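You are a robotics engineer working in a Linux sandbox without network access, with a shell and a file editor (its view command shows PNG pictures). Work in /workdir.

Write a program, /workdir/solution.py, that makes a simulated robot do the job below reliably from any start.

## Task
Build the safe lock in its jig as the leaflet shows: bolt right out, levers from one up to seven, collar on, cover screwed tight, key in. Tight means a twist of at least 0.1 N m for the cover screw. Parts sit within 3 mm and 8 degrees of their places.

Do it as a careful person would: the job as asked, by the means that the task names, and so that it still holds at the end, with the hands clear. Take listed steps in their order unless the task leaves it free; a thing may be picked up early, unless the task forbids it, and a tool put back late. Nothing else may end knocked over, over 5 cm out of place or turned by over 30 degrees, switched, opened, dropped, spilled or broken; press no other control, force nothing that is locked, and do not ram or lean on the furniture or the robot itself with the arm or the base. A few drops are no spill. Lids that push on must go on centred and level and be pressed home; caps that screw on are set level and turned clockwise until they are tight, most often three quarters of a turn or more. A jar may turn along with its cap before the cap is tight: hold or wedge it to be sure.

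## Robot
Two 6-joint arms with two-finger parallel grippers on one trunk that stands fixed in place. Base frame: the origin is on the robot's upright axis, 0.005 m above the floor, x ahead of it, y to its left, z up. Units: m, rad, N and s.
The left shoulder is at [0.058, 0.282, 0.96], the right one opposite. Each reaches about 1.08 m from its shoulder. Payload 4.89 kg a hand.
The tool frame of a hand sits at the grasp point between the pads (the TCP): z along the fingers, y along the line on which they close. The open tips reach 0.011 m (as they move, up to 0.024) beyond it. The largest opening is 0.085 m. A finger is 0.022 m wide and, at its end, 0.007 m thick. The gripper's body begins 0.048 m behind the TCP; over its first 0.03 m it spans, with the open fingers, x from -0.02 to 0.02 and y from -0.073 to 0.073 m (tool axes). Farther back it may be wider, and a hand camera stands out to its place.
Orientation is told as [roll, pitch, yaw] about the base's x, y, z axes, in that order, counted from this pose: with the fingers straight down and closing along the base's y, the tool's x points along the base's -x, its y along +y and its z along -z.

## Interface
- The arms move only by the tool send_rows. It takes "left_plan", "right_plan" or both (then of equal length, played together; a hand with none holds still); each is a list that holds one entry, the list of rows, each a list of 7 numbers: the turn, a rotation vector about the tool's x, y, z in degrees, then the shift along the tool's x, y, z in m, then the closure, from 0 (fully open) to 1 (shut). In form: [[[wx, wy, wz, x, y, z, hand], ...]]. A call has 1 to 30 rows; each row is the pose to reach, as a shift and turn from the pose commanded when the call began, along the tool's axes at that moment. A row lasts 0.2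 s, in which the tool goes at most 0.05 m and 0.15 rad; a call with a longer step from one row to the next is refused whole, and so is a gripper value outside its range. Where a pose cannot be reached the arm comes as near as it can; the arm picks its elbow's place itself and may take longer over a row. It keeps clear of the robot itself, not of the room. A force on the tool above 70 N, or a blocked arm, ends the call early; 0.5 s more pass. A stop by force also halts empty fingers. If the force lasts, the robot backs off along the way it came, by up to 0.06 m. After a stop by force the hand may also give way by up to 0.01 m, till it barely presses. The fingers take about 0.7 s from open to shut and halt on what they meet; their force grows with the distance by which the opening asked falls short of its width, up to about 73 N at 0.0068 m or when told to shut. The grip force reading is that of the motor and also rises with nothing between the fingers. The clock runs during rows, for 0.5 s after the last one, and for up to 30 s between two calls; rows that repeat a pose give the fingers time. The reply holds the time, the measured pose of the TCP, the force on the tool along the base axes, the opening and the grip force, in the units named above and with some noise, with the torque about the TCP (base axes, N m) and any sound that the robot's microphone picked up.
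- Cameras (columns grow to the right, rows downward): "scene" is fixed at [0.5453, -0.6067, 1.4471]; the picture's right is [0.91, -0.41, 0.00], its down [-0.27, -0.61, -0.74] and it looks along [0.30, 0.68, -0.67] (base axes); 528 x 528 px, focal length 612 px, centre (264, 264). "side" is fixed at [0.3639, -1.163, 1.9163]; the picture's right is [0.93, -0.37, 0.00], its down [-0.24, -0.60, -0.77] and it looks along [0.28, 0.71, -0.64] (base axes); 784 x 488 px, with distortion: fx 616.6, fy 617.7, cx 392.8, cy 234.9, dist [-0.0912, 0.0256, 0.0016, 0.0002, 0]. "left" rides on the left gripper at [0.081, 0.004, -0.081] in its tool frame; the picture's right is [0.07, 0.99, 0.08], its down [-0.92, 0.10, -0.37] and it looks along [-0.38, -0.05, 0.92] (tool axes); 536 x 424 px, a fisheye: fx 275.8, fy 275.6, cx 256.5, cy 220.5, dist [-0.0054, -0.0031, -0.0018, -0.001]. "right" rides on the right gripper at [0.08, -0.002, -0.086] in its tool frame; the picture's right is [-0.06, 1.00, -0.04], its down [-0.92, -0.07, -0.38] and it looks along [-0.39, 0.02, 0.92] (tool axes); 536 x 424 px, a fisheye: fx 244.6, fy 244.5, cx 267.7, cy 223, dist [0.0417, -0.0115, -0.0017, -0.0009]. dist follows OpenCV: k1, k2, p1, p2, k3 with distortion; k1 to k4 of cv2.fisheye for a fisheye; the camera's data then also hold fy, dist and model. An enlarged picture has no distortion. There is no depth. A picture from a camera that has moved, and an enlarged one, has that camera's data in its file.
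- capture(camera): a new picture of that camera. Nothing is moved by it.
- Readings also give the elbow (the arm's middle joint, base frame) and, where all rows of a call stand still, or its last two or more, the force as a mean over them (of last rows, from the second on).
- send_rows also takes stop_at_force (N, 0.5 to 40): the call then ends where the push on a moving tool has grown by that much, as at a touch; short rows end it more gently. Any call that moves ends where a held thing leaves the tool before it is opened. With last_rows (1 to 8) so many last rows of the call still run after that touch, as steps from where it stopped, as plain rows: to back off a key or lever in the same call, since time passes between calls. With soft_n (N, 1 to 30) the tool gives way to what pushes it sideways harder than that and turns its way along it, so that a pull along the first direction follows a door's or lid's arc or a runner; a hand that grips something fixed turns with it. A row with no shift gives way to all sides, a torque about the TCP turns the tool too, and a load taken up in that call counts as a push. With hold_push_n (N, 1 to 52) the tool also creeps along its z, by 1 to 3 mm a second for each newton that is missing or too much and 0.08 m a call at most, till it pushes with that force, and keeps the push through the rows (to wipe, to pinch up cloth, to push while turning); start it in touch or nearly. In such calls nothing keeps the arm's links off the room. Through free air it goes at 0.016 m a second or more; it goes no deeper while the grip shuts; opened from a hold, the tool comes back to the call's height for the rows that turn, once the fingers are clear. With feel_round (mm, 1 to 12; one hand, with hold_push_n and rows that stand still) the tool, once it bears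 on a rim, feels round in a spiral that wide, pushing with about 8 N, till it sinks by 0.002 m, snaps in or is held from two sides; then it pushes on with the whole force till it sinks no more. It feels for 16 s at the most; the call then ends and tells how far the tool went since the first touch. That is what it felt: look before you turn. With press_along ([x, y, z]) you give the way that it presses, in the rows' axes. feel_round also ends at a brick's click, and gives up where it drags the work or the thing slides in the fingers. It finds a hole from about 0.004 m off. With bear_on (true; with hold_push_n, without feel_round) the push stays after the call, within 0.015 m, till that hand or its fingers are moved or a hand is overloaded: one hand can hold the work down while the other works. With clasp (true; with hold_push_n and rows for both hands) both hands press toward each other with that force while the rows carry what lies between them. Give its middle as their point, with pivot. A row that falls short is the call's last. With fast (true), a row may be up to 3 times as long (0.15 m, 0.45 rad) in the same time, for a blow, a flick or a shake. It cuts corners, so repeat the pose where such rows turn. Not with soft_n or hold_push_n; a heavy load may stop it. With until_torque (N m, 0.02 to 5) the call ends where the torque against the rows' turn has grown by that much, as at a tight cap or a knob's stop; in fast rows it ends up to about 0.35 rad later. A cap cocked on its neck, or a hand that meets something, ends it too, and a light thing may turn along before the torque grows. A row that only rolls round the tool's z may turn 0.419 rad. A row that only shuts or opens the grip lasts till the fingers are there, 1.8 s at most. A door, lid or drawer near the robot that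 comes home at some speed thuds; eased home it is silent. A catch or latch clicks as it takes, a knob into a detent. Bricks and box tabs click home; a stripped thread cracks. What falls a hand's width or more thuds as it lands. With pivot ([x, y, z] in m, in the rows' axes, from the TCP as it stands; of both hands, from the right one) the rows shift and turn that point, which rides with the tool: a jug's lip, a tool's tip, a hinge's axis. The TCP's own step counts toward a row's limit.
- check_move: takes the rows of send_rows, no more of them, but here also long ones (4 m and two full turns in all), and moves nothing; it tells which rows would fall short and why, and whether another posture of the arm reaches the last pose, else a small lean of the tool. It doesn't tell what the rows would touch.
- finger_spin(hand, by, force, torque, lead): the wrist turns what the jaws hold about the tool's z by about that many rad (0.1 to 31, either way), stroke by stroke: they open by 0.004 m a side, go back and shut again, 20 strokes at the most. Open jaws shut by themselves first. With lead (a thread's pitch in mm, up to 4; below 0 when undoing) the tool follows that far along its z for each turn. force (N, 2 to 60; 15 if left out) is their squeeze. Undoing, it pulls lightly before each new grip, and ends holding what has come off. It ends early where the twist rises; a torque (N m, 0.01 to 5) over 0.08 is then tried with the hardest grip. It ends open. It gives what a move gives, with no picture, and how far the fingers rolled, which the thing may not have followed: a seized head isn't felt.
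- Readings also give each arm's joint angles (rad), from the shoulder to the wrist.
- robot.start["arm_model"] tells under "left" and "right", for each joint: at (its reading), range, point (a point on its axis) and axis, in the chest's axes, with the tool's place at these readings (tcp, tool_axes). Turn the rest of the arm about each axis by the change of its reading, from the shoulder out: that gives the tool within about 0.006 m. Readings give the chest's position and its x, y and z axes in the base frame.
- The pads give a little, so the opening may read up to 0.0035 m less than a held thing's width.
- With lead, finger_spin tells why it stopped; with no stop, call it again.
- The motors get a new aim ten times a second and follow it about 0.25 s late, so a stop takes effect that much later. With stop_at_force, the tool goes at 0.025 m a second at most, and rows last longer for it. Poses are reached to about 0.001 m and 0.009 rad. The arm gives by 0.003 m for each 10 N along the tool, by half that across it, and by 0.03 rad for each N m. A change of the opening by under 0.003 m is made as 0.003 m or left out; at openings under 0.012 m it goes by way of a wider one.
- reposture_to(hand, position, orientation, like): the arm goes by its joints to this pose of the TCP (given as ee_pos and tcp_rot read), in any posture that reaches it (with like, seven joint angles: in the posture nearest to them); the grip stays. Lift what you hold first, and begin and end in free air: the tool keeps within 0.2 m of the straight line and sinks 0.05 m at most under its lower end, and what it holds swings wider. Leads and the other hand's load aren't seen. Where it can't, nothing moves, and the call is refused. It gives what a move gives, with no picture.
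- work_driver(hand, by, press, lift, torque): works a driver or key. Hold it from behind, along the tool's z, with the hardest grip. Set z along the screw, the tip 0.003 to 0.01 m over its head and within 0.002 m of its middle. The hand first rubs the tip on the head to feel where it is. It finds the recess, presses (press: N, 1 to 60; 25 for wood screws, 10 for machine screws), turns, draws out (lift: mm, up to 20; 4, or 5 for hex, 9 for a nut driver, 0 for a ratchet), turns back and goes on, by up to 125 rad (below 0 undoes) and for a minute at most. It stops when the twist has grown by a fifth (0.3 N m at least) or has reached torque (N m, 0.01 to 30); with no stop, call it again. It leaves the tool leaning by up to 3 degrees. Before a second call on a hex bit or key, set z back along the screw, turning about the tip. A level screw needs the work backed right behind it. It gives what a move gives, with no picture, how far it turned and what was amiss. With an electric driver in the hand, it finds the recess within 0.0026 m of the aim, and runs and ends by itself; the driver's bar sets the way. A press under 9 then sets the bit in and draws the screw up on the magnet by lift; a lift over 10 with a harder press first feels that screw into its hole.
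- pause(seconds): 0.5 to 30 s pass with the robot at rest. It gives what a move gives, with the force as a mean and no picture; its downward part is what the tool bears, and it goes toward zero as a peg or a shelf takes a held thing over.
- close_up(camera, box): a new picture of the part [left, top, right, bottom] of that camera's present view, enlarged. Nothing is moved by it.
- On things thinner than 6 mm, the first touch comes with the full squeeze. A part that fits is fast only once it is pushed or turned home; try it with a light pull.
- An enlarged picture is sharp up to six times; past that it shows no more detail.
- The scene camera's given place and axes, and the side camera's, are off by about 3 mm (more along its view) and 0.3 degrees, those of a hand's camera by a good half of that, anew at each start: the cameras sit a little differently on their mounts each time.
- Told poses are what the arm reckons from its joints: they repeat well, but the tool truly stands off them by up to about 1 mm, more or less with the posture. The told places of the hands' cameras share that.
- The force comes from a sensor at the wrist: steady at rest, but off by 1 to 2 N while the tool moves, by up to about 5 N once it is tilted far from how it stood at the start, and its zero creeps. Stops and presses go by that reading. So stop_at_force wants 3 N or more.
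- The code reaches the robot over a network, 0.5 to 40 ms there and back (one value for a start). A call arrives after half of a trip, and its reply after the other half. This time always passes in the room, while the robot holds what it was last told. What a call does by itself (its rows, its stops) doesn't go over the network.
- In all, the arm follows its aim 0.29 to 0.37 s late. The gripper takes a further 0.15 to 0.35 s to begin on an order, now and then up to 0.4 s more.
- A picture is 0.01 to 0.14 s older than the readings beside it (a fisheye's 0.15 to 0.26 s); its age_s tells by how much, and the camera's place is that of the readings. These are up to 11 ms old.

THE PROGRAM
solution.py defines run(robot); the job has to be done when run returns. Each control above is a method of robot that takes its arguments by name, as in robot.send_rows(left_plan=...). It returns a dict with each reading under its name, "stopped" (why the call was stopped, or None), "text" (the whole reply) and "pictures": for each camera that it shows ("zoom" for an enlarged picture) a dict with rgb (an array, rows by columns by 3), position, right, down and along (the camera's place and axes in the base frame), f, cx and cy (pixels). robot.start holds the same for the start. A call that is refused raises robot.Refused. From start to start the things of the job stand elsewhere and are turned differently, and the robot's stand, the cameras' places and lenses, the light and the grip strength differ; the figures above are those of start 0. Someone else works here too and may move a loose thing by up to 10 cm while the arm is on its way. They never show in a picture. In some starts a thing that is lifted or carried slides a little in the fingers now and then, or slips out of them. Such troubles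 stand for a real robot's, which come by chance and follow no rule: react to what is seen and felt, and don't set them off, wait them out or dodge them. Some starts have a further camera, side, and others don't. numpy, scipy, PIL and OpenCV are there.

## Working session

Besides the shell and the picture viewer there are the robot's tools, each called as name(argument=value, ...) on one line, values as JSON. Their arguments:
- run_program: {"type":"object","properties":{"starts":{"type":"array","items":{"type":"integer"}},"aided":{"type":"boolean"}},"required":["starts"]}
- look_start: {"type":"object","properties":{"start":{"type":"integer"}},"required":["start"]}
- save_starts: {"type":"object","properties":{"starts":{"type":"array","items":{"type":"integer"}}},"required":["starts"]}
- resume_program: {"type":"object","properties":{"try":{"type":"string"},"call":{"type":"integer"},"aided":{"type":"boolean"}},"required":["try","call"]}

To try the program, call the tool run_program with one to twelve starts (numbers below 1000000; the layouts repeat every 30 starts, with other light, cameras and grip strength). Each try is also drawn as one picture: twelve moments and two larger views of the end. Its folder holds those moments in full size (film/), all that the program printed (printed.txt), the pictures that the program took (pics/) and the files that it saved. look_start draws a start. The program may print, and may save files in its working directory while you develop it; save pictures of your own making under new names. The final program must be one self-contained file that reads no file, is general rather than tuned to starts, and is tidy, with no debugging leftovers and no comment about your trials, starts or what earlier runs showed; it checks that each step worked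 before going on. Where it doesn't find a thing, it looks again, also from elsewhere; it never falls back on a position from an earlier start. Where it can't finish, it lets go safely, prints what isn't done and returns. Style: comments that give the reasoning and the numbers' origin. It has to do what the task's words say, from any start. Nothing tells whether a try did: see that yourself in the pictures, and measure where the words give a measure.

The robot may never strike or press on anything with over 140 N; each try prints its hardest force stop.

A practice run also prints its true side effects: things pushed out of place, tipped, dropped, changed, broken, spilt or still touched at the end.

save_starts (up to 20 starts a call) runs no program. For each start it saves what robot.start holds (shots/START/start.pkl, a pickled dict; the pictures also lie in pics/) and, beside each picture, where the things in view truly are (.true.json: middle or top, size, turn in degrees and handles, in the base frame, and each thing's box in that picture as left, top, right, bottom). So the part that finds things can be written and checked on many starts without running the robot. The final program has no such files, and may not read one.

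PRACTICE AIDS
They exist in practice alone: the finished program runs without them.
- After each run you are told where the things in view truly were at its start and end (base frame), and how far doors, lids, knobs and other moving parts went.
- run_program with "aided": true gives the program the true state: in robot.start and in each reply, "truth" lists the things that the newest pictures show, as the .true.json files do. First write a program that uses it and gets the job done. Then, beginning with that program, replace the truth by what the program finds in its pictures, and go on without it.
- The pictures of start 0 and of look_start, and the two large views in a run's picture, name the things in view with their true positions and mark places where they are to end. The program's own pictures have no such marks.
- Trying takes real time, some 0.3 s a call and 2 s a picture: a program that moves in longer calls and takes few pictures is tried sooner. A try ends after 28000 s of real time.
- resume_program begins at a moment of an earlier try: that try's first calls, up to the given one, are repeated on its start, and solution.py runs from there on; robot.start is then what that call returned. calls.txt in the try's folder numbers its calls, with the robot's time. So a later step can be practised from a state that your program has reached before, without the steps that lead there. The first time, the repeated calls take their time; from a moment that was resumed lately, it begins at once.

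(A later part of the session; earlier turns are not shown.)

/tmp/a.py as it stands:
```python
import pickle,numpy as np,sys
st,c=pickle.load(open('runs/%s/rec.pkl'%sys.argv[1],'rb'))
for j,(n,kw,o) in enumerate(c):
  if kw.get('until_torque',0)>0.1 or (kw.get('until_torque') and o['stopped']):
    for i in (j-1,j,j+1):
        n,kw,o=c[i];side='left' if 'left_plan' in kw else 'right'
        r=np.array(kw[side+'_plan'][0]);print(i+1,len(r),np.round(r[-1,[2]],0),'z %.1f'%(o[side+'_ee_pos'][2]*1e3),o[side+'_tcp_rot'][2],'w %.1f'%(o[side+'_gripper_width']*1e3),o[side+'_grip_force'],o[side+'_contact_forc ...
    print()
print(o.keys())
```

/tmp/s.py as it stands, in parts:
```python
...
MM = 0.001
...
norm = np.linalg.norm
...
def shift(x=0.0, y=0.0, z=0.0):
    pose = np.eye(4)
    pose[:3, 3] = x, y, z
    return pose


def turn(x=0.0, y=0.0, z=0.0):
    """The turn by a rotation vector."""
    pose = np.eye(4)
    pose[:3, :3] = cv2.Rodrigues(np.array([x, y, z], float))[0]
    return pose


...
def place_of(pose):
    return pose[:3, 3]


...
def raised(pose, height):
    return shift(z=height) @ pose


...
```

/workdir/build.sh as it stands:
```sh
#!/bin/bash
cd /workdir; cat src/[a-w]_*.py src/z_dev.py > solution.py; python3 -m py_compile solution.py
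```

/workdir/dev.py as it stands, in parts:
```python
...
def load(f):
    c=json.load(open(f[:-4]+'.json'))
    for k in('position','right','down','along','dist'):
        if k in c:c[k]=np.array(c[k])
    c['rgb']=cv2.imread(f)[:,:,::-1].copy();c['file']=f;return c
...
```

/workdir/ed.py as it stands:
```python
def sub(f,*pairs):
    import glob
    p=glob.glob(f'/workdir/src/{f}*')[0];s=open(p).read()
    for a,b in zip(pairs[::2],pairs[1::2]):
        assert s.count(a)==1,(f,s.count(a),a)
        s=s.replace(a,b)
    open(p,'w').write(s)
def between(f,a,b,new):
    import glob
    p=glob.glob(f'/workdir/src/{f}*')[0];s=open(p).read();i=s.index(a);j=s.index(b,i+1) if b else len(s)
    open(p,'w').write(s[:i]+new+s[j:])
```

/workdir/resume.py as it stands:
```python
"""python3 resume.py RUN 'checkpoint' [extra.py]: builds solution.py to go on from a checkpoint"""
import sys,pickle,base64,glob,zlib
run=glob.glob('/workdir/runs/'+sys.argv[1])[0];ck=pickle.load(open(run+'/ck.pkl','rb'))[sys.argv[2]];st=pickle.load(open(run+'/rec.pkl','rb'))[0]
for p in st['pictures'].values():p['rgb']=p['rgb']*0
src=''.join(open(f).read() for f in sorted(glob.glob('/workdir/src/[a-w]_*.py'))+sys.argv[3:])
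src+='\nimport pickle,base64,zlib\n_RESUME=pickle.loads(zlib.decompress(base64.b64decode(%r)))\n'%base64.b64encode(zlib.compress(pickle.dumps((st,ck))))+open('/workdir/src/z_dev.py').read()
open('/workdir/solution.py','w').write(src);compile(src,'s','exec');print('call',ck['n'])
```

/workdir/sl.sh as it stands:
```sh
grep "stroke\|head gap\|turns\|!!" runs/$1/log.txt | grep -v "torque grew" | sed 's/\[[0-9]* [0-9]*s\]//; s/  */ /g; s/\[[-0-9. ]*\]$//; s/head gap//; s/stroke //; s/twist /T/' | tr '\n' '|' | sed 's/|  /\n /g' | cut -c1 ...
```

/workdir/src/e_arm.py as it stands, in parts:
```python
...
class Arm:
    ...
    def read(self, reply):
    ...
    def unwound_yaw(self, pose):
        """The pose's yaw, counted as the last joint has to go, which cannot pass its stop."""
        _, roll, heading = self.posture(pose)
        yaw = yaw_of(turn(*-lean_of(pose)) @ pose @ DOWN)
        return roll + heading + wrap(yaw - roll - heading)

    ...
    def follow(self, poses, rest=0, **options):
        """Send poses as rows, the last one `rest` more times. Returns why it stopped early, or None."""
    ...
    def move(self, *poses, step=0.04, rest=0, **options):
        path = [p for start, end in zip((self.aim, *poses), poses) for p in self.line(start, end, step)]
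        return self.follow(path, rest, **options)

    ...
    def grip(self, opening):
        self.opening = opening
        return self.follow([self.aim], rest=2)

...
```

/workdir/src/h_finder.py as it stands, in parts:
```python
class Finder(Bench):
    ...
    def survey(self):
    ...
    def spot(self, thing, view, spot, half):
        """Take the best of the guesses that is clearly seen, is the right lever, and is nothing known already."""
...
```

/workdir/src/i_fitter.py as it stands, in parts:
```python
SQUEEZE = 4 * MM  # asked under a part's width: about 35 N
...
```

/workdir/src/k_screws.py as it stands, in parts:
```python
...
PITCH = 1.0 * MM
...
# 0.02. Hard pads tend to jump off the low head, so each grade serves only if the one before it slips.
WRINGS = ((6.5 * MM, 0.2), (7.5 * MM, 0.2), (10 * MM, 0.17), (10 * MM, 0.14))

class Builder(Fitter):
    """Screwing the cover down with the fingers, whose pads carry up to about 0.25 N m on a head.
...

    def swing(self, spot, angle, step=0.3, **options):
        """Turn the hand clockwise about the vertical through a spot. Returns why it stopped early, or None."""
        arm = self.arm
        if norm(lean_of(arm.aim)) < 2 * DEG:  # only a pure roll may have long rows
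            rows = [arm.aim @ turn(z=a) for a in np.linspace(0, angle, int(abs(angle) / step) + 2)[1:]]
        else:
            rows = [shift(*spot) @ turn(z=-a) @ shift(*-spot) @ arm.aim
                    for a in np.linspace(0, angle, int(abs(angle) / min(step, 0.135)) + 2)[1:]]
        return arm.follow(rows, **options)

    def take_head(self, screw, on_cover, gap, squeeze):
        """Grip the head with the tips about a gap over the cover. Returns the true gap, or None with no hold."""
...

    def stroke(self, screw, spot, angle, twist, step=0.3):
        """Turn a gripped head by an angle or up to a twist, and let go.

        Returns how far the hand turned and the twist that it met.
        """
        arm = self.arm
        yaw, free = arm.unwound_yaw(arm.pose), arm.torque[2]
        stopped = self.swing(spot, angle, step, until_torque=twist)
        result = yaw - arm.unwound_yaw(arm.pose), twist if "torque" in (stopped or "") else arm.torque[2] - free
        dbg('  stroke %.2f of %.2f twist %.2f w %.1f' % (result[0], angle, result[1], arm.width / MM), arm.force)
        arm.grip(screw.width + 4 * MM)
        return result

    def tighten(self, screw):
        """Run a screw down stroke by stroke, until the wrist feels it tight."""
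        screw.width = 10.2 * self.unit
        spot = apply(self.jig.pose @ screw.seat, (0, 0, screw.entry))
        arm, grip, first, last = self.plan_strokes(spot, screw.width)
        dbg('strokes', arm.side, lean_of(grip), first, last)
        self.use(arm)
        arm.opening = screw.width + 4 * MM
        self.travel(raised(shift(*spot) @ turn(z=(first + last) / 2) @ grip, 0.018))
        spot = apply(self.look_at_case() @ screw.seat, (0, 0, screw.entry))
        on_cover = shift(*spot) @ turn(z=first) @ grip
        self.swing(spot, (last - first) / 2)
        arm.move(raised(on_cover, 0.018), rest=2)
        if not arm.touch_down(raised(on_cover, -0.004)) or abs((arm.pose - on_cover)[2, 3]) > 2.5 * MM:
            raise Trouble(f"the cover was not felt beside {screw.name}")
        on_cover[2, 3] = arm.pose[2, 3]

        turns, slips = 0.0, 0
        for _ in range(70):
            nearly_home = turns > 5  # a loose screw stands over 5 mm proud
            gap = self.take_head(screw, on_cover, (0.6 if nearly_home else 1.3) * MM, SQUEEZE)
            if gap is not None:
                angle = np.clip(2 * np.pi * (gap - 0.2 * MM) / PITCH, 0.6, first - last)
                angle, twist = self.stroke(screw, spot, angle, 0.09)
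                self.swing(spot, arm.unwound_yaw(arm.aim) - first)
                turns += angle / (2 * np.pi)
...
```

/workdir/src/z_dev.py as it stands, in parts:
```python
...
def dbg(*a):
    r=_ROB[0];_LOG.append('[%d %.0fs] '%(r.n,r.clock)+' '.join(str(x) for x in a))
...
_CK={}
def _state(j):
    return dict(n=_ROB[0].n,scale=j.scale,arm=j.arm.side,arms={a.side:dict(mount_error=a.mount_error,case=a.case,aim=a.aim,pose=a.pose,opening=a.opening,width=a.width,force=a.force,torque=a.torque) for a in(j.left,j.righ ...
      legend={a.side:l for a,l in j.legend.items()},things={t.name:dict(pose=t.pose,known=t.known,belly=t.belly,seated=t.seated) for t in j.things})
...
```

resume_program(try="012_start3", call=225)

```text
start 3: the program ran to its end; ended at 812 s after 199 calls; force stops 0; side effects: none; picture: runs/015_start3/film.png
truly, at the start (base frame, m): red marked lever middle [0.797, 0.21, 0.76], turned -88.0 degrees; white marked lever middle [0.736, 0.31, 0.76], turned 83.0 degrees; green marked lever middle [0.852, 0.216, 0.76], turned -91.0 degrees; yellow marked lever middle [0.795, 0.316, 0.76], turned 93.0 degrees; blue marked lever middle [0.909, 0.288, 0.76], turned -90.0 degrees; orange marked lever middle [0.855, 0.291, 0.76], turned -91.0 degrees; black marked lever middle [0.739, 0.208, 0.76], turned -86.0 degrees; lever collar middle [0.911, 0.213, 0.761], turned -88.0 degrees; lock bolt middle [0.664, -0.215, 0.753], turned -82.0 degrees; lock cover middle [0.757, -0.185, 0.749], turned -67.0 degrees; safe key middle [0.945, -0.151, 0.792], turned -88.0 degrees; cover screw middle [0.943, -0.196, 0.77], turned -88.0 degrees; cover screw middle [0.944, -0.241, 0.77], turned -88.0 degrees
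truly, at the end (base frame, m): red marked lever middle [0.869, 0.027, 0.761], turned -88.0 degrees; white marked lever middle [0.867, 0.027, 0.764], turned -88.0 degrees; green marked lever middle [0.87, 0.027, 0.766], turned -88.0 degrees; yellow marked lever middle [0.868, 0.027, 0.769], turned -88.0 degrees; blue marked lever middle [0.869, 0.027, 0.771], turned -88.0 degrees; orange marked lever middle [0.868, 0.027, 0.773], turned -88.0 degrees; black marked lever middle [0.869, 0.027, 0.776], turned -88.0 degrees; lever collar middle [0.869, 0.052, 0.779], turned 120.0 degrees; lock bolt middle [0.87, 0.001, 0.769], turned -88.0 degrees; lock cover middle [0.862, 0.017, 0.79], turned -89.0 degrees; safe key middle [0.842, 0.017, 0.802], turned -88.0 degrees; cover screw middle [0.831, 0.066, 0.781], turned 14.0 degrees; cover screw middle [0.894, -0.032, 0.781], turned -135.0 degrees; stubby screwdriver middle [0.783, -0.359, 0.758], turned -63.0 degrees
screw 1 True
screw 2 True
```

```bash
cd /workdir && ./sl.sh 015_start3
```

```text
 strokes right [ 0. -0.] 3.2144260438085857 -2.3855739561914193
 1.40>1.40 w 10.4 g 50 | 5.60 of 5.60 T-0.02 w 10.4 | turns 0.89
 1.00>1.00 w 10.8 g 26 | 5.03 of 5.03 T0.02 w 10.8 | turns 1.69
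 1.00>1.50 w 10.8 g 48 | 5.60 of 5.60 T0.00 w 10.8 | turns 2.58
 1.10>1.10 w 10.8 g 48 | 5.61 of 5.60 T0.01 w 10.8 | turns 3.47
 1.00>1.10 w 10.8 g 48 | 5.60 of 5.60 T0.01 w 10.8 | turns 4.37
 0.90>0.90 w 10.4 g 51 | 4.40 of 4.40 T0.01 w 10.4 | turns 5.07
 0.50>0.60 w 10.4 g 30 | 2.52 of 2.51 T0.01 w 10.4 | turns 5.47
 0.60>0.60 w 10.4 g 50 | 2.51 of 2.51 T-0.02 w 10.4 | turns 5.87
 0.30>0.30 w 10.4 g 52 | 0.30 of 0.63 T0.09 w 10.0 | turns 5.92
 0.40>0.40 w 10.4 g 56 | 0.01 of 0.40 T0.20 w 10.4 | strokes right [ 0. -0.09] 1.59483972444345 -0.7051602755565516
 1.20>1.30 w 10.4 g 29 | 2.31 of 2.30 T0.00 w 10.4 | turns 0.37
 1.40>1.40 w 10.8 g 50 | 2.30 of 2.30 T-0.05 w 10.8 | turns 0.73
 0.90>1.90 w 10.8 g 27 | 2.30 of 2.30 T-0.02 w 10.8 | turns 1.10
 1.40>1.50 w 10.4 g 49 | 2.30 of 2.30 T-0.03 w 10.4 | turns 1.47
 1.60>1.60 w 10.8 g 48 | 2.30 of 2.30 T-0.02 w 10.8 | turns 1.83
 1.80>1.90 w 10.8 g 50 | 2.30 of 2.30 T-0.02 w 10.4 | turns 2.20
 1.20>1.20 w 10.8 g 49 | 2.31 of 2.30 T0.00 w 10.8 | turns 2.57
 1.20>1.30 w 10.8 g 49 | 2.31 of 2.30 T0.00 w 10.8 | turns 2.93
 1.10>1.20 w 10.8 g 46 | 2.31 of 2.30 T0.01 w 10.8 | turns 3.30
 1.80>1.90 w 10.4 g 47 | 2.30 of 2.30 T-0.01 w 10.4 | turns 3.67
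 1.40>2.30 w 10.8 g 51 | 2.30 of 2.30 T-0.02 w 10.8 | turns 4.03
 1.70>1.80 w 10.4 g 30 | 2.31 of 2.30 T0.02 w 10.4 | turns 4.40
 1.60>1.80 w 10.8 g 49 | 2.30 of 2.30 T0.01 w 10.8 | turns 4.77
 1.60>1.50 w 10.4 g 28 | 2.30 of 2.30 T-0.01 w 10.4 | turns 5.13
 0.40>0.40 w 10.4 g 53 | 1.25 of 1.26 T0.02 w 10.4 | turns 5.33
 0.50>0.40 w 10.4 g 26 | 1.25 of 1.26 T0.00 w 10.4 | turns 5.53
 0.30>0.50 w 10.4 g 49 | 1.88 of 1.88 T-0.01 w 10.4 | turns 5.83
 0.30>0.40 w 10.4 g 51 | 0.43 of 1.26 T0.09 w 10.4 | turns 5.90
 0.30>0.40 w 10.8 g 56 | 0.15 of 0.40 T0.20 w 10.4 |
```

```bash
cd /workdir && python3 /tmp/a.py 015_start3 | head -9; python3 - <<'E'
import pickle
for r in('012_start3','012_start11'):
    st,c=pickle.load(open('runs/%s/rec.pkl'%r,'rb'))
    t=[(i,o['truth']) for i,(n,k,o) in enumerate(c) if o.get('truth') and o.get('pictures')][-1]
    print(r,t[0],len(c),str([x for x in (t[1] if isinstance(t[1],list) else list(t[1].values())[0]) if 'cover screw' in str(x)])[:600])
E
```

```text
50 3 [0.] z 810.9 -3.069 w 10.4 52.2 [0.5, -0.1, 0.5] [0.04, 0.14, 0.01] 
51 3 [36.] z 811.1 2.91 w 10.0 53.7 [-0.9, -0.2, 1.0] [-0.02, -0.08, -0.2] stopped in row 3 (ri
52 3 [0.] z 811.1 2.91 w 14.9 0.0 [0.1, -0.2, 0.5] [0.01, 0.01, 0.0] 

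55 3 [0.] z 811.0 -3.065 w 10.4 56.1 [-4.2, -0.3, 0.7] [0.07, -0.04, -0.02] 
56 11 [23.] z 811.0 -3.077 w 10.4 55.7 [-0.2, 0.0, 0.4] [0.13, -0.01, -0.12] stopped in row 2 (ri
57 3 [-0.] z 811.0 -3.077 w 14.9 0.0 [-0.1, -0.7, 0.2] [0.09, -0.01, 0.0] 

170 3 [-0.] z 811.6 1.595 w 10.4 50.8 [3.2, -0.3, 1.2] [0.03, -0.08, -0.01] 
012_start3 226 282 [{'name': 'cover screw', 'centre': [0.831, 0.066, 0.787], 'size': [0.011, 0.011, 0.018], 'yaw': -13.0, 'tilt': 0, 'foot_top_z': [0.778, 0.796]}, {'name': 'cover screw', 'centre': [0.894, -0.032, 0.787], 'size': [0.011, 0.011, 0.018], 'yaw': -163.0, 'tilt': 0, 'foot_top_z': [0.778, 0.796]}]
012_start11 642 644 [{'name': 'cover screw', 'centre': [0.794, 0.111, 0.778], 'size': [0.01, 0.01, 0.017], 'yaw': 58.0, 'tilt': 0, 'foot_top_z': [0.77, 0.787]}, {'name': 'cover screw', 'centre': [0.86, 0.024, 0.778], 'size': [0.01, 0.01, 0.017], 'yaw': -14.0, 'tilt': 0, 'foot_top_z': [0.77, 0.787]}]
```

```bash
cd /workdir && python3 - <<'E'
from ed import *
between('k_','    def stroke(self','    def tighten','''    def wring(self, spot, enough):
        """Turn a gripped head on in small steps, up to a twist. Returns the greatest twist read.

        The steps are not ended by torque: after such a stop the hand turns back, which loosens the screw again.
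        """
        twists = [0.0]
        while len(twists) < 6 and twists[-1] < enough and not self.swing(spot, 0.1):
            twists.append(self.arm.torque[2])
        dbg('  stroke wring', np.array(twists), '.')
        return max(twists)

''')
between('k_','        turns, slips = 0.0, 0',None,'''        turns, slips, zeros = 0.0, 0, [0.0]
        for _ in range(70):
            nearly_home = turns > 5  # a loose screw stands over 5 mm proud
            gap = self.take_head(screw, on_cover, (0.6 if nearly_home else 1.3) * MM, SQUEEZE)
            if gap is not None:
                stroke = np.clip(2 * np.pi * (gap - 0.2 * MM) / PITCH, 0.6, first - last)
                resisted = self.swing(spot, stroke, until_torque=0.09) or arm.torque[2] > np.median(zeros) + 0.05
                turns += (first - arm.unwound_yaw(arm.pose)) / (2 * np.pi)
                dbg('turns %.2f' % turns)
                arm.grip(free)
                self.swing(spot, arm.unwound_yaw(arm.aim) - first)
                zeros.append(arm.torque[2])
                if not resisted and turns < 7.5:
                    continue
            squeeze, tight = WRINGS[min(slips, len(WRINGS) - 1)]
            if self.take_head(screw, on_cover, 0.35 * MM, squeeze) is not None:
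                twist = self.wring(spot, np.median(zeros) + tight) - np.median(zeros)
                arm.grip(free)
                screw.tight = twist >= tight
                slips += twist > 0.06
            if screw.tight or slips > 8 or turns > 14:
                break
        arm.move(raised(arm.aim, 0.018), step=0.008, rest=2)
''')
sub('k_','''        arm.opening = screw.width + 4 * MM
''','''        arm.opening = free = screw.width + 4 * MM
''','def swing(self, spot, angle, step=0.3, **options)','def swing(self, spot, angle, **options)','abs(angle) / step)','abs(angle) / 0.3)','min(step, 0.135)','0.135',
'((6.5 * MM, 0.2), (7.5 * MM, 0.2), (10 * MM, 0.17), (10 * MM, 0.14))','((6.5 * MM, 0.19), (7.5 * MM, 0.18), (10 * MM, 0.17), (10 * MM, 0.16), (10 * MM, 0.14))')
E
python3 resume.py 012_start10 'after screw 2'
```

```text
call 236
```

resume_program(try="012_start10", call=236)

```text
start 10: the program ran to its end; ended at 870 s after 232 calls; force stops 0; side effects: none; picture: runs/016_start10/film.png
truly, at the start (base frame, m): red marked lever middle [0.808, 0.224, 0.764], turned -90.0 degrees; white marked lever middle [0.864, 0.217, 0.764], turned 89.0 degrees; green marked lever middle [0.762, 0.317, 0.764], turned -96.0 degrees; yellow marked lever middle [0.814, 0.299, 0.764], turned 78.0 degrees; blue marked lever middle [0.871, 0.294, 0.764], turned 74.0 degrees; orange marked lever middle [0.931, 0.295, 0.764], turned 90.0 degrees; black marked lever middle [0.752, 0.229, 0.764], turned -95.0 degrees; lever collar middle [0.92, 0.199, 0.764], turned -96.0 degrees; lock bolt middle [0.653, -0.219, 0.757], turned 103.0 degrees; lock cover middle [0.776, -0.2, 0.752], turned -101.0 degrees; safe key middle [0.904, -0.166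, 0.796], turned -96.0 degrees; stubby screwdriver middle [0.883, -0.371, 0.761], turned 28.0 degrees
truly, at the end (base frame, m): red marked lever middle [0.853, 0.021, 0.764], turned -97.0 degrees; white marked lever middle [0.851, 0.021, 0.767], turned -97.0 degrees; green marked lever middle [0.854, 0.021, 0.769], turned -95.0 degrees; yellow marked lever middle [0.852, 0.021, 0.772], turned -96.0 degrees; blue marked lever middle [0.853, 0.021, 0.774], turned -96.0 degrees; orange marked lever middle [0.852, 0.021, 0.777], turned -96.0 degrees; black marked lever middle [0.853, 0.021, 0.779], turned -96.0 degrees; lever collar middle [0.857, 0.046, 0.783], turned 63.0 degrees; lock bolt middle [0.851, -0.005, 0.772], turned -96.0 degrees; lock cover middle [0.845, 0.012, 0.794], turned -96.0 degrees; safe key middle [0.823, 0.014, 0.806], turned -96.0 degrees; cover screw middle [0.87, -0.041, 0.784], turned -142.0 degrees; stubby screwdriver middle [0.883, -0.371, 0.761], turned 28.0 degrees
screw 1 True
screw 2 True
```

```bash
cd /workdir && ./sl.sh 016_start10
```

```text
 strokes right [ 0. -0.] 3.2174477879029197 -2.3825522120970852
 1.00>0.90 w 10.8 g 20 | turns 0.70
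 1.50>1.80 w 10.8 g 22 | turns 1.59
 1.20>1.20 w 10.8 g 22 | turns 2.48
 1.30>1.30 w 10.3 g 23 | turns 3.37
 0.90>0.90 w 10.8 g 23 | turns 4.07
 1.10>1.10 w 10.3 g 23 | turns 4.96
 1.20>1.30 w 10.3 g 26 | turns 5.86
 0.40>0.50 w 10.3 g 24 | turns 6.16
 0.60>0.50 w 10.8 g 24 | turns 6.46
 0.70>0.60 w 10.3 g 20 | turns 6.81
 0.20>0.10 w 10.3 g 33 | wring [0. 0.12 0.1 0.06 0.04 0.12] .
 0.50>0.50 w 10.3 g 24 | turns 6.83
 0.50>0.50 w 10.3 g 26 | wring [0. 0.08 0.07 0.05 0.04 0.08] .
 0.40>0.40 w 10.3 g 24 | turns 6.86
 0.20>0.20 w 10.3 g 42 | wring [0. 0.14 0.14 0.12 0.06 0.1 ] .
 0.60>0.60 w 10.3 g 24 | turns 6.89
 0.40>0.40 w 10.3 g 41 | wring [0. 0.11 0.14 0.12 0.07 0.06] .
 0.80>0.80 w 10.3 g 24 | turns 6.92
 0.50>0.50 w 10.3 g 42 | wring [0. 0.12 0.14] .| strokes right [ 0. -0.] 3.086484579655049 -2.513515420344956
 1.40>1.40 w 10.8 g 24 | turns 0.89
 1.10>0.60 w 10.8 g 22 | turns 1.29
 0.90>0.90 w 10.8 g 23 | turns 1.99
 0.80>0.80 w 10.8 g 22 | turns 2.59
 1.20>1.20 w 10.8 g 23 | turns 3.48
 1.20>1.20 w 10.8 g 22 | turns 4.37
 1.20>1.20 w 10.3 g 21 | turns 5.27
 0.60>1.20 w 10.3 g 24 | turns 6.16
 0.40>0.40 w 10.3 g 23 | turns 6.36
 0.60>0.50 w 10.3 g 23 | turns 6.66
 0.50>0.40 w 10.3 g 23 | turns 6.85
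 0.50>0.40 w 10.8 g 32 | wring [0. 0.05 0.03 0.07 0.12 0.14] .
 0.30>0.30 w 10.8 g 25 | turns 6.92
 0.60>0.60 w 10.8 g 27 | wring [0. 0.08 0.04 0.04 0.09 0.09] .
 0.40>0.40 w 10.8 g 25 | turns 6.99
 0.20>0.10 w 10.8 g 42 | wring [0. 0.11 0.05 0.05 0.14 0.17] .|
```

```bash
cd /workdir && python3 - <<'E'
import pickle,glob,re,numpy as np
for r in sorted(glob.glob('runs/009*')+glob.glob('runs/012*')):
    L=open(r+'/log.txt').read()
    g=re.findall(r'gripped (?:bolt|cover) width \S+ of \S+ (\S+)',L);w=re.findall(r'wring \[(.*)\]',L);s=re.findall(r' g (\d+) turned',L)
    print(r[5:],g,s[:1],[' '.join(x.split()[1:]) for x in w[:3]])
st,c=pickle.load(open('runs/012_start10/rec.pkl','rb'))
t=[(i,o['truth']) for i,(n,k,o) in enumerate(c) if o.get('truth') and o.get('pictures')][-1]
print([x for x in t[1] if 'cover screw' in str(x)]);print(st.keys());print(st['text'][-600:])
E
```

```text
009_start0 ['71.7'] [] []
009_start1 ['36.2', '36.4'] [] []
009_start5 ['56.0'] [] []
009_start8 ['72.9', '73.2'] [] []
012_start10 ['40.9', '34.0'] ['42'] ['0.03 0.06 0.1 0.14 0.19', '0.04 0.09 0.11 0.16 0.15']
012_start11 ['86.4', '88.2'] ['89'] ['0.2 0.32 0.34 0.27 0.21', '0.24 0.03 0.04 0.02 0.03', '0.26 0.04 0.04 0.03 0.04']
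012_start12 ['81.8'] [] []
012_start2 ['35.2'] [] []
012_start3 ['81.8', '82.2'] ['84'] ['0.3 0.01 -0.01 0. -0.01']
012_start30 ['90.8', '91.9'] ['95'] ['0.3 0.33 0.47', '0.17 0.28 0.28 0.39']
012_start4 ['64.7', '71.7'] ['83'] ['0.27 0.36', '0.22 0.26 0.34 0.27 0.3']
012_start6 ['86.8', '87.5'] ['90'] ['0.27 0.3 0.4', '0.27 0.28 0.3 0.18 0.34']
012_start7 ['31.6'] [] []
012_start9 ['46.5', '46.3'] ['47'] ['0.16 0.22 0.27 0.27 0.22', '0.11 0.22 0.23 0.19 0.13']
[{'name': 'cover screw', 'centre': [0.821, 0.064, 0.784], 'size': [0.011, 0.011, 0.018], 'yaw': 86.0, 'tilt': 0, 'foot_top_z': [0.775, 0.793]}, {'name': 'cover screw', 'centre': [0.87, -0.041, 0.784], 'size': [0.011, 0.011, 0.018], 'yaw': -143.0, 'tilt': 0, 'foot_top_z': [0.775, 0.793]}]
dict_keys(['stopped', 'text', 'clock', 'left_ee_pos', 'left_tcp_rot', 'left_contact_force', 'left_torque', 'left_gripper_width', 'left_grip_force', 'left_joint angles', 'left_elbow', 'right_ee_pos', 'right_tcp_rot', 'right_contact_force', 'right_torque', 'right_gripper_width', 'right_grip_force', 'right_joint angles', 'right_elbow', 'chest position', 'chest axes', 'truth', 'pictures', 'arm_model'])
.0, 0.0, 0.0]
left_torque: [0.0, 0.0, 0.0]
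left_gripper_width: 0.0852
left_grip_force: 0.1
left_joint angles: [-0.016, 0.232, 0.0, 1.456, 1.689, 1.571, -0.016]
left_elbow: [0.1578, 0.4141, 1.374]
right_ee_pos: [0.68, -0.2091, 1.0344]
right_tcp_rot: [0.0, 0.0, -0.002]
right_contact_force: [0.0, 0.0, 0.0]
right_torque: [0.0, 0.0, 0.0]
right_gripper_width: 0.0852
right_grip_force: 0.0
right_joint angles: [0.122, 0.379, 0.0, 1.393, 1.772, 1.571, 0.124]
right_elbow: [0.2151, -0.3942, 1.3551]
chest position: [0.0, 0.0001, 0.9601]
chest axes: [[1.0, -0.0005, 0.0], [0.0005, 1.0, 0.0], [0.0, 0.0, 1.0]]
```

```bash
cd /workdir && ls v | head -80; ls runs/002_start0/pics | head -50; grep -il leaflet *.py | head
```

```text
a.png
b.png
m.png
m2.png
m3.png
000_left.json
000_left.png
000_right.json
000_right.png
000_scene.json
000_scene.png
000_side.json
000_side.png
001_zoom.json
001_zoom.png
003_right.json
003_right.png
004_zoom.json
004_zoom.png
006_right.json
006_right.png
009_right.json
009_right.png
011_right.json
011_right.png
013_right.json
013_right.png
016_right.json
016_right.png
018_left.json
018_left.png
```

View /workdir/runs/002_start0/pics/001_zoom.png

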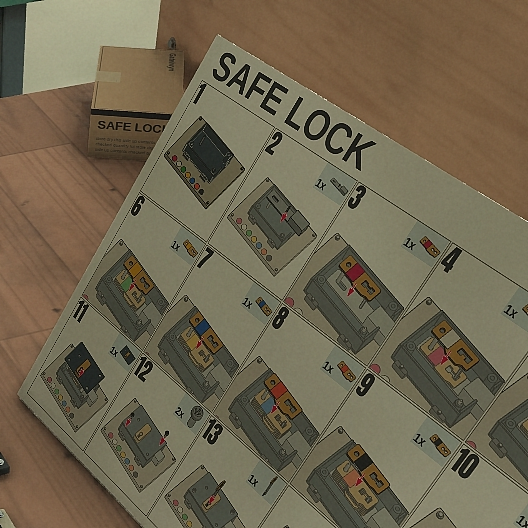

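```bash
cd /workdir && cat mont.py truth.py; python3 - <<'E'
import json,glob
for d in sorted(glob.glob('shots/*'),key=lambda s:int(s.split('/')[1])):
    for f in glob.glob(d+'/pics/*.true.json'):
        t=json.load(open(f)); t=t if isinstance(t,list) else t.get('things',t)
        x=[a for a in t if 'driver' in a['name']]
        if x: print(d,{k:v for k,v in x[0].items() if k not in('name','box')});break
E
```

```text
import sys,cv2,numpy as np
def mont(files,out,cols=3,scale=1.0):
    ims=[cv2.imread(f) if isinstance(f,str) else f for f in files]
    ims=[cv2.resize(i,None,fx=scale,fy=scale,interpolation=cv2.INTER_AREA if scale<1 else cv2.INTER_CUBIC) for i in ims]
    ims=[cv2.cvtColor(i,cv2.COLOR_GRAY2BGR) if i.ndim==2 else i for i in ims]
    h=max(i.shape[0] for i in ims);w=max(i.shape[1] for i in ims)
    rows=(len(ims)+cols-1)//cols
    M=np.zeros((rows*h,cols*w,3),np.uint8)
    for k,i in enumerate(ims):
        M[k//cols*h:k//cols*h+i.shape[0],k%cols*w:k%cols*w+i.shape[1]]=i
    cv2.imwrite(out,M)
if __name__=='__main__':
    mont(sys.argv[4:],sys.argv[1],int(sys.argv[2]),float(sys.argv[3]))
import json,glob,numpy as np
def truth(s):
    T={}
    for f in glob.glob(f'/workdir/shots/{s}/pics/*.true.json'):
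        for t in json.load(open(f))['things']:
            T[t['name']+str(t['centre'])]=t
    return list(T.values())
shots/0 {'centre': [0.83, -0.376, 0.752], 'size': [0.094, 0.036, 0.033], 'yaw': -51.0, 'tilt': 0, 'foot_top_z': [0.735, 0.768], 'handles': [[0.814, -0.356, 0.751]]}
shots/4 {'centre': [0.903, -0.424, 0.763], 'size': [0.092, 0.035, 0.032], 'yaw': -10.0, 'tilt': 0, 'foot_top_z': [0.747, 0.779], 'handles': [[0.879, -0.42, 0.763]]}
shots/7 {'centre': [0.804, -0.355, 0.747], 'size': [0.093, 0.035, 0.032], 'yaw': -25.0, 'tilt': 0, 'foot_top_z': [0.73, 0.763], 'handles': [[0.781, -0.344, 0.746]]}
shots/8 {'centre': [0.893, -0.447, 0.751], 'size': [0.093, 0.035, 0.032], 'yaw': -36.0, 'tilt': 0, 'foot_top_z': [0.735, 0.767], 'handles': [[0.872, -0.432, 0.751]]}
shots/9 {'centre': [0.72, -0.438, 0.75], 'size': [0.091, 0.034, 0.032], 'yaw': 29.0, 'tilt': 0, 'foot_top_z': [0.734, 0.766], 'handles': [[0.698, -0.45, 0.75]]}
shots/10 {'centre': [0.883, -0.371, 0.761], 'size': [0.095, 0.036, 0.033], 'yaw': 28.0, 'tilt': 0, 'foot_top_z': [0.744, 0.777], 'handles': [[0.86, -0.383, 0.76]]}
shots/11 {'centre': [0.887, -0.3, 0.756], 'size': [0.089, 0.034, 0.031], 'yaw': 68.0, 'tilt': 0, 'foot_top_z': [0.741, 0.772], 'handles': [[0.878, -0.323, 0.756]]}
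shots/12 {'centre': [0.871, -0.424, 0.758], 'size': [0.093, 0.035, 0.032], 'yaw': 63.0, 'tilt': 0, 'foot_top_z': [0.741, 0.774], 'handles': [[0.86, -0.447, 0.757]]}
shots/13 {'centre': [0.916, -0.386, 0.764], 'size': [0.095, 0.036, 0.033], 'yaw': -6.0, 'tilt': 0, 'foot_top_z': [0.748, 0.781], 'handles': [[0.891, -0.383, 0.764]]}
shots/16 {'centre': [0.75, -0.434, 0.759], 'size': [0.094, 0.036, 0.033], 'yaw': 25.0, 'tilt': 0, 'foot_top_z': [0.743, 0.775], 'handles': [[0.727, -0.444, 0.759]]}
shots/17 {'centre': [0.899, -0.419, 0.747], 'size': [0.095, 0.036, 0.033], 'yaw': -20.0, 'tilt': 0, 'foot_top_z': [0.731, 0.764], 'handles': [[0.874, -0.41, 0.747]]}
shots/19 {'centre': [0.83, -0.442, 0.757], 'size': [0.093, 0.035, 0.032], 'yaw': -32.0, 'tilt': 0, 'foot_top_z': [0.741, 0.773], 'handles': [[0.809, -0.428, 0.756]]}
shots/30 {'centre': [0.83, -0.376, 0.752], 'size': [0.094, 0.036, 0.033], 'yaw': -51.0, 'tilt': 0, 'foot_top_z': [0.735, 0.768], 'handles': [[0.814, -0.356, 0.751]]}
shots/31 {'centre': [0.829, -0.375, 0.751], 'size': [0.091, 0.034, 0.031], 'yaw': 25.0, 'tilt': 0, 'foot_top_z': [0.735, 0.766], 'handles': [[0.807, -0.385, 0.75]]}
shots/32 {'centre': [0.831, -0.254, 0.748], 'size': [0.091, 0.035, 0.032], 'yaw': -9.0, 'tilt': 0, 'foot_top_z': [0.732, 0.764], 'handles': [[0.806, -0.25, 0.748]]}
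shots/60 {'centre': [0.83, -0.376, 0.752], 'size': [0.094, 0.036, 0.033], 'yaw': -51.0, 'tilt': 0, 'foot_top_z': [0.735, 0.768], 'handles': [[0.814, -0.356, 0.751]]}
```

```bash
cd /workdir
cat > /tmp/x.py <<'E'
def run(robot):
    job = Builder(robot)
    job.survey()
    global WRINGS
    WRINGS=((10*MM,0.05),)
    screw=job.screws[0]
    keep={}
    th=Builder.take_head
    def t(self,s,oc,g,q):keep['oc']=oc;return th(self,s,oc,g,q)
    Builder.take_head=t
    job.tighten(screw)
    arm=job.arm;oc=keep['oc'];spot=place_of(oc)
    _CK['seated']=_state(job);_CK['seated']['oc']=oc
    def angle():
        o=robot.capture(camera=arm.side)
        return [x['yaw'] for x in o['truth'] if x['name']=='cover screw' and norm(np.array(x['centre'][:2])-spot[:2])<.01]
    print('start',angle())
    def trial(name,f):
        job.take_head(screw,oc,.35*MM,10*MM);g=arm.reply[arm.side+'_grip_force']
        r=f();arm.grip(screw.width+4*MM);arm.move(raised(arm.aim,.018),rest=1);print(name,g,np.round(r,2),angle())
    def steps(n=8,a=.06,side=(0,0,0)):
        out=[];base=arm.aim
        if any(side):arm.move(base@shift(*side),step=.002,rest=1);print(arm.force,arm.width)
        for k in range(n):
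            arm.follow([base@turn(z=a*(k+1))@shift(*side)]);out.append(arm.torque[2])
        if any(side):arm.move(base@turn(z=a*n),step=.002)
        return out
    def quick(a,n,**kw):
        arm.follow([arm.aim@turn(z=a*(k+1)) for k in range(n)],**kw);return arm.torque[2]
    trial('steps',steps);trial('steps',steps)
    trial('quick',lambda:quick(.4,4));trial('quick',lambda:quick(.4,4))
    trial('steps',steps)
    trial('side y',lambda:steps(side=(0,.004,0)))
    trial('side y',lambda:steps(side=(0,.007,0)))
E
python3 resume.py 009_start1 'after screw 2' /tmp/x.py
```

```text
Traceback (most recent call last):
  File "/workdir/resume.py", line 3, in <module>
    run=glob.glob('/workdir/runs/'+sys.argv[1])[0];ck=pickle.load(open(run+'/ck.pkl','rb'))[sys.argv[2]];st=pickle.load(open(run+'/rec.pkl','rb'))[0]
                                                                  ~~~~^^^^^^^^^^^^^^^^^^^^
FileNotFoundError: [Errno 2] No such file or directory: '/workdir/runs/009_start1/ck.pkl'
```

```bash
cd /workdir && ./build.sh
```

```text
(no output)
```

run_program(starts=[1], aided=true)

```text
start 1: the program ran to its end; ended at 168 s after 91 calls; force stops 0; side effects: none; picture: runs/017_start1/film.png
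truly, at the start (base frame, m): red marked lever middle [0.861, 0.138, 0.754], turned -95.0 degrees; white marked lever middle [0.804, 0.142, 0.754], turned -97.0 degrees; green marked lever middle [0.874, 0.225, 0.754], turned -96.0 degrees; yellow marked lever middle [0.761, 0.238, 0.754], turned -99.0 degrees; blue marked lever middle [0.924, 0.201, 0.753], turned -99.0 degrees; orange marked lever middle [0.813, 0.231, 0.754], turned -97.0 degrees; black marked lever middle [0.758, 0.141, 0.754], turned -85.0 degrees; lever collar middle [0.921, 0.137, 0.755], turned -95.0 degrees; lock bolt middle [0.641, -0.224, 0.746], turned -103.0 degrees; lock cover middle [0.752, -0.252, 0.742], turned 79.0 degrees; safe key middle [0.916, -0.231, 0.784], turned -95.0 degrees; cover screw middle [0.907, -0.274, 0.762], turned -95.0 degrees; cover screw middle [0.904, -0.317, 0.762], turned -95.0 degrees
truly, at the end (base frame, m): red marked lever middle [0.858, -0.044, 0.754], turned -95.0 degrees; white marked lever middle [0.855, -0.043, 0.756], turned -97.0 degrees; green marked lever middle [0.874, 0.225, 0.754], turned -96.0 degrees; yellow marked lever middle [0.761, 0.238, 0.754], turned -99.0 degrees; blue marked lever middle [0.924, 0.201, 0.753], turned -99.0 degrees; orange marked lever middle [0.813, 0.231, 0.754], turned -97.0 degrees; black marked lever middle [0.758, 0.141, 0.754], turned -85.0 degrees; lever collar middle [0.921, 0.137, 0.755], turned -95.0 degrees; lock bolt middle [0.857, -0.069, 0.762], turned -95.0 degrees; lock cover middle [0.752, -0.252, 0.742], turned 79.0 degrees; safe key middle [0.916, -0.231, 0.784], turned -95.0 degrees; cover screw middle [0.907, -0.274, 0.762], turned -95.0 degrees; cover screw middle [0.904, -0.317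, 0.762], turned -95.0 degrees; leaflet middle [1.092, -0.091, 0.866], turned -93.0 degrees; stubby screwdriver middle [0.829, -0.375, 0.751], turned 25.0 degrees
Trouble('DROP lever 2')
```

```bash
cd /workdir && ./sl.sh 017_start1 | grep wring;  python3 resume.py 017_start1 'after screw 2' /tmp/x.py
```

```text
Traceback (most recent call last):
  File "/workdir/resume.py", line 3, in <module>
    run=glob.glob('/workdir/runs/'+sys.argv[1])[0];ck=pickle.load(open(run+'/ck.pkl','rb'))[sys.argv[2]];st=pickle.load(open(run+'/rec.pkl','rb'))[0]
                                                      ~~~~~~~~~~~~~~~~~~~~~~~~~~~~~~~~~~~~~^^^^^^^^^^^^^
KeyError: 'after screw 2'
```

```bash
cd /workdir && tail -28 runs/017_start1/log.txt | head -20 | cut -c1-190
```

```text
[80 153s] aligned [-0.17  0.04 -0.17 -0.06]
[81 155s]    !! send_rows ['stopped in row 9 (left hand): the held thing left the tool; the commanded pose is now the measured one']
[82 157s]     touch z 794.90 F 0.4
[83 158s]     touch z 793.90 F -0.0
[84 159s]     touch z 792.70 F 0.2
[85 160s]     touch z 792.40 F 0.6
[85 160s] lowered to 17.0 of 3.9 True [ 0.08 -0.21  0.55]
[88 163s]   fit#37 look_at_load sup 0.23 (862.5 -17.0 784.3 y-95.7 t0.9) moved 2.2mm 0.9deg
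[88 163s] in hand lever 2 [-2.05 -0.61 -0.38] [-0.   -0.78  0.51] w 26.4
[91 168s] Traceback (most recent call last):
  File "solution.py", line 1482, in run
    try:_run(r)
        ~~~~^^^
  File "solution.py", line 1413, in run
    job.fit(part)
    ~~~~~~~^^^^^^
  File "solution.py", line 1475, in _f
    _CK[part.name]=_state(self);dbg('=====',part.name);_fit(self,part);_CK['after '+part.name]=_state(self)
                                                       ~~~~^^^^^^^^^^^
  File "solution.py", line 1287, in fit
```

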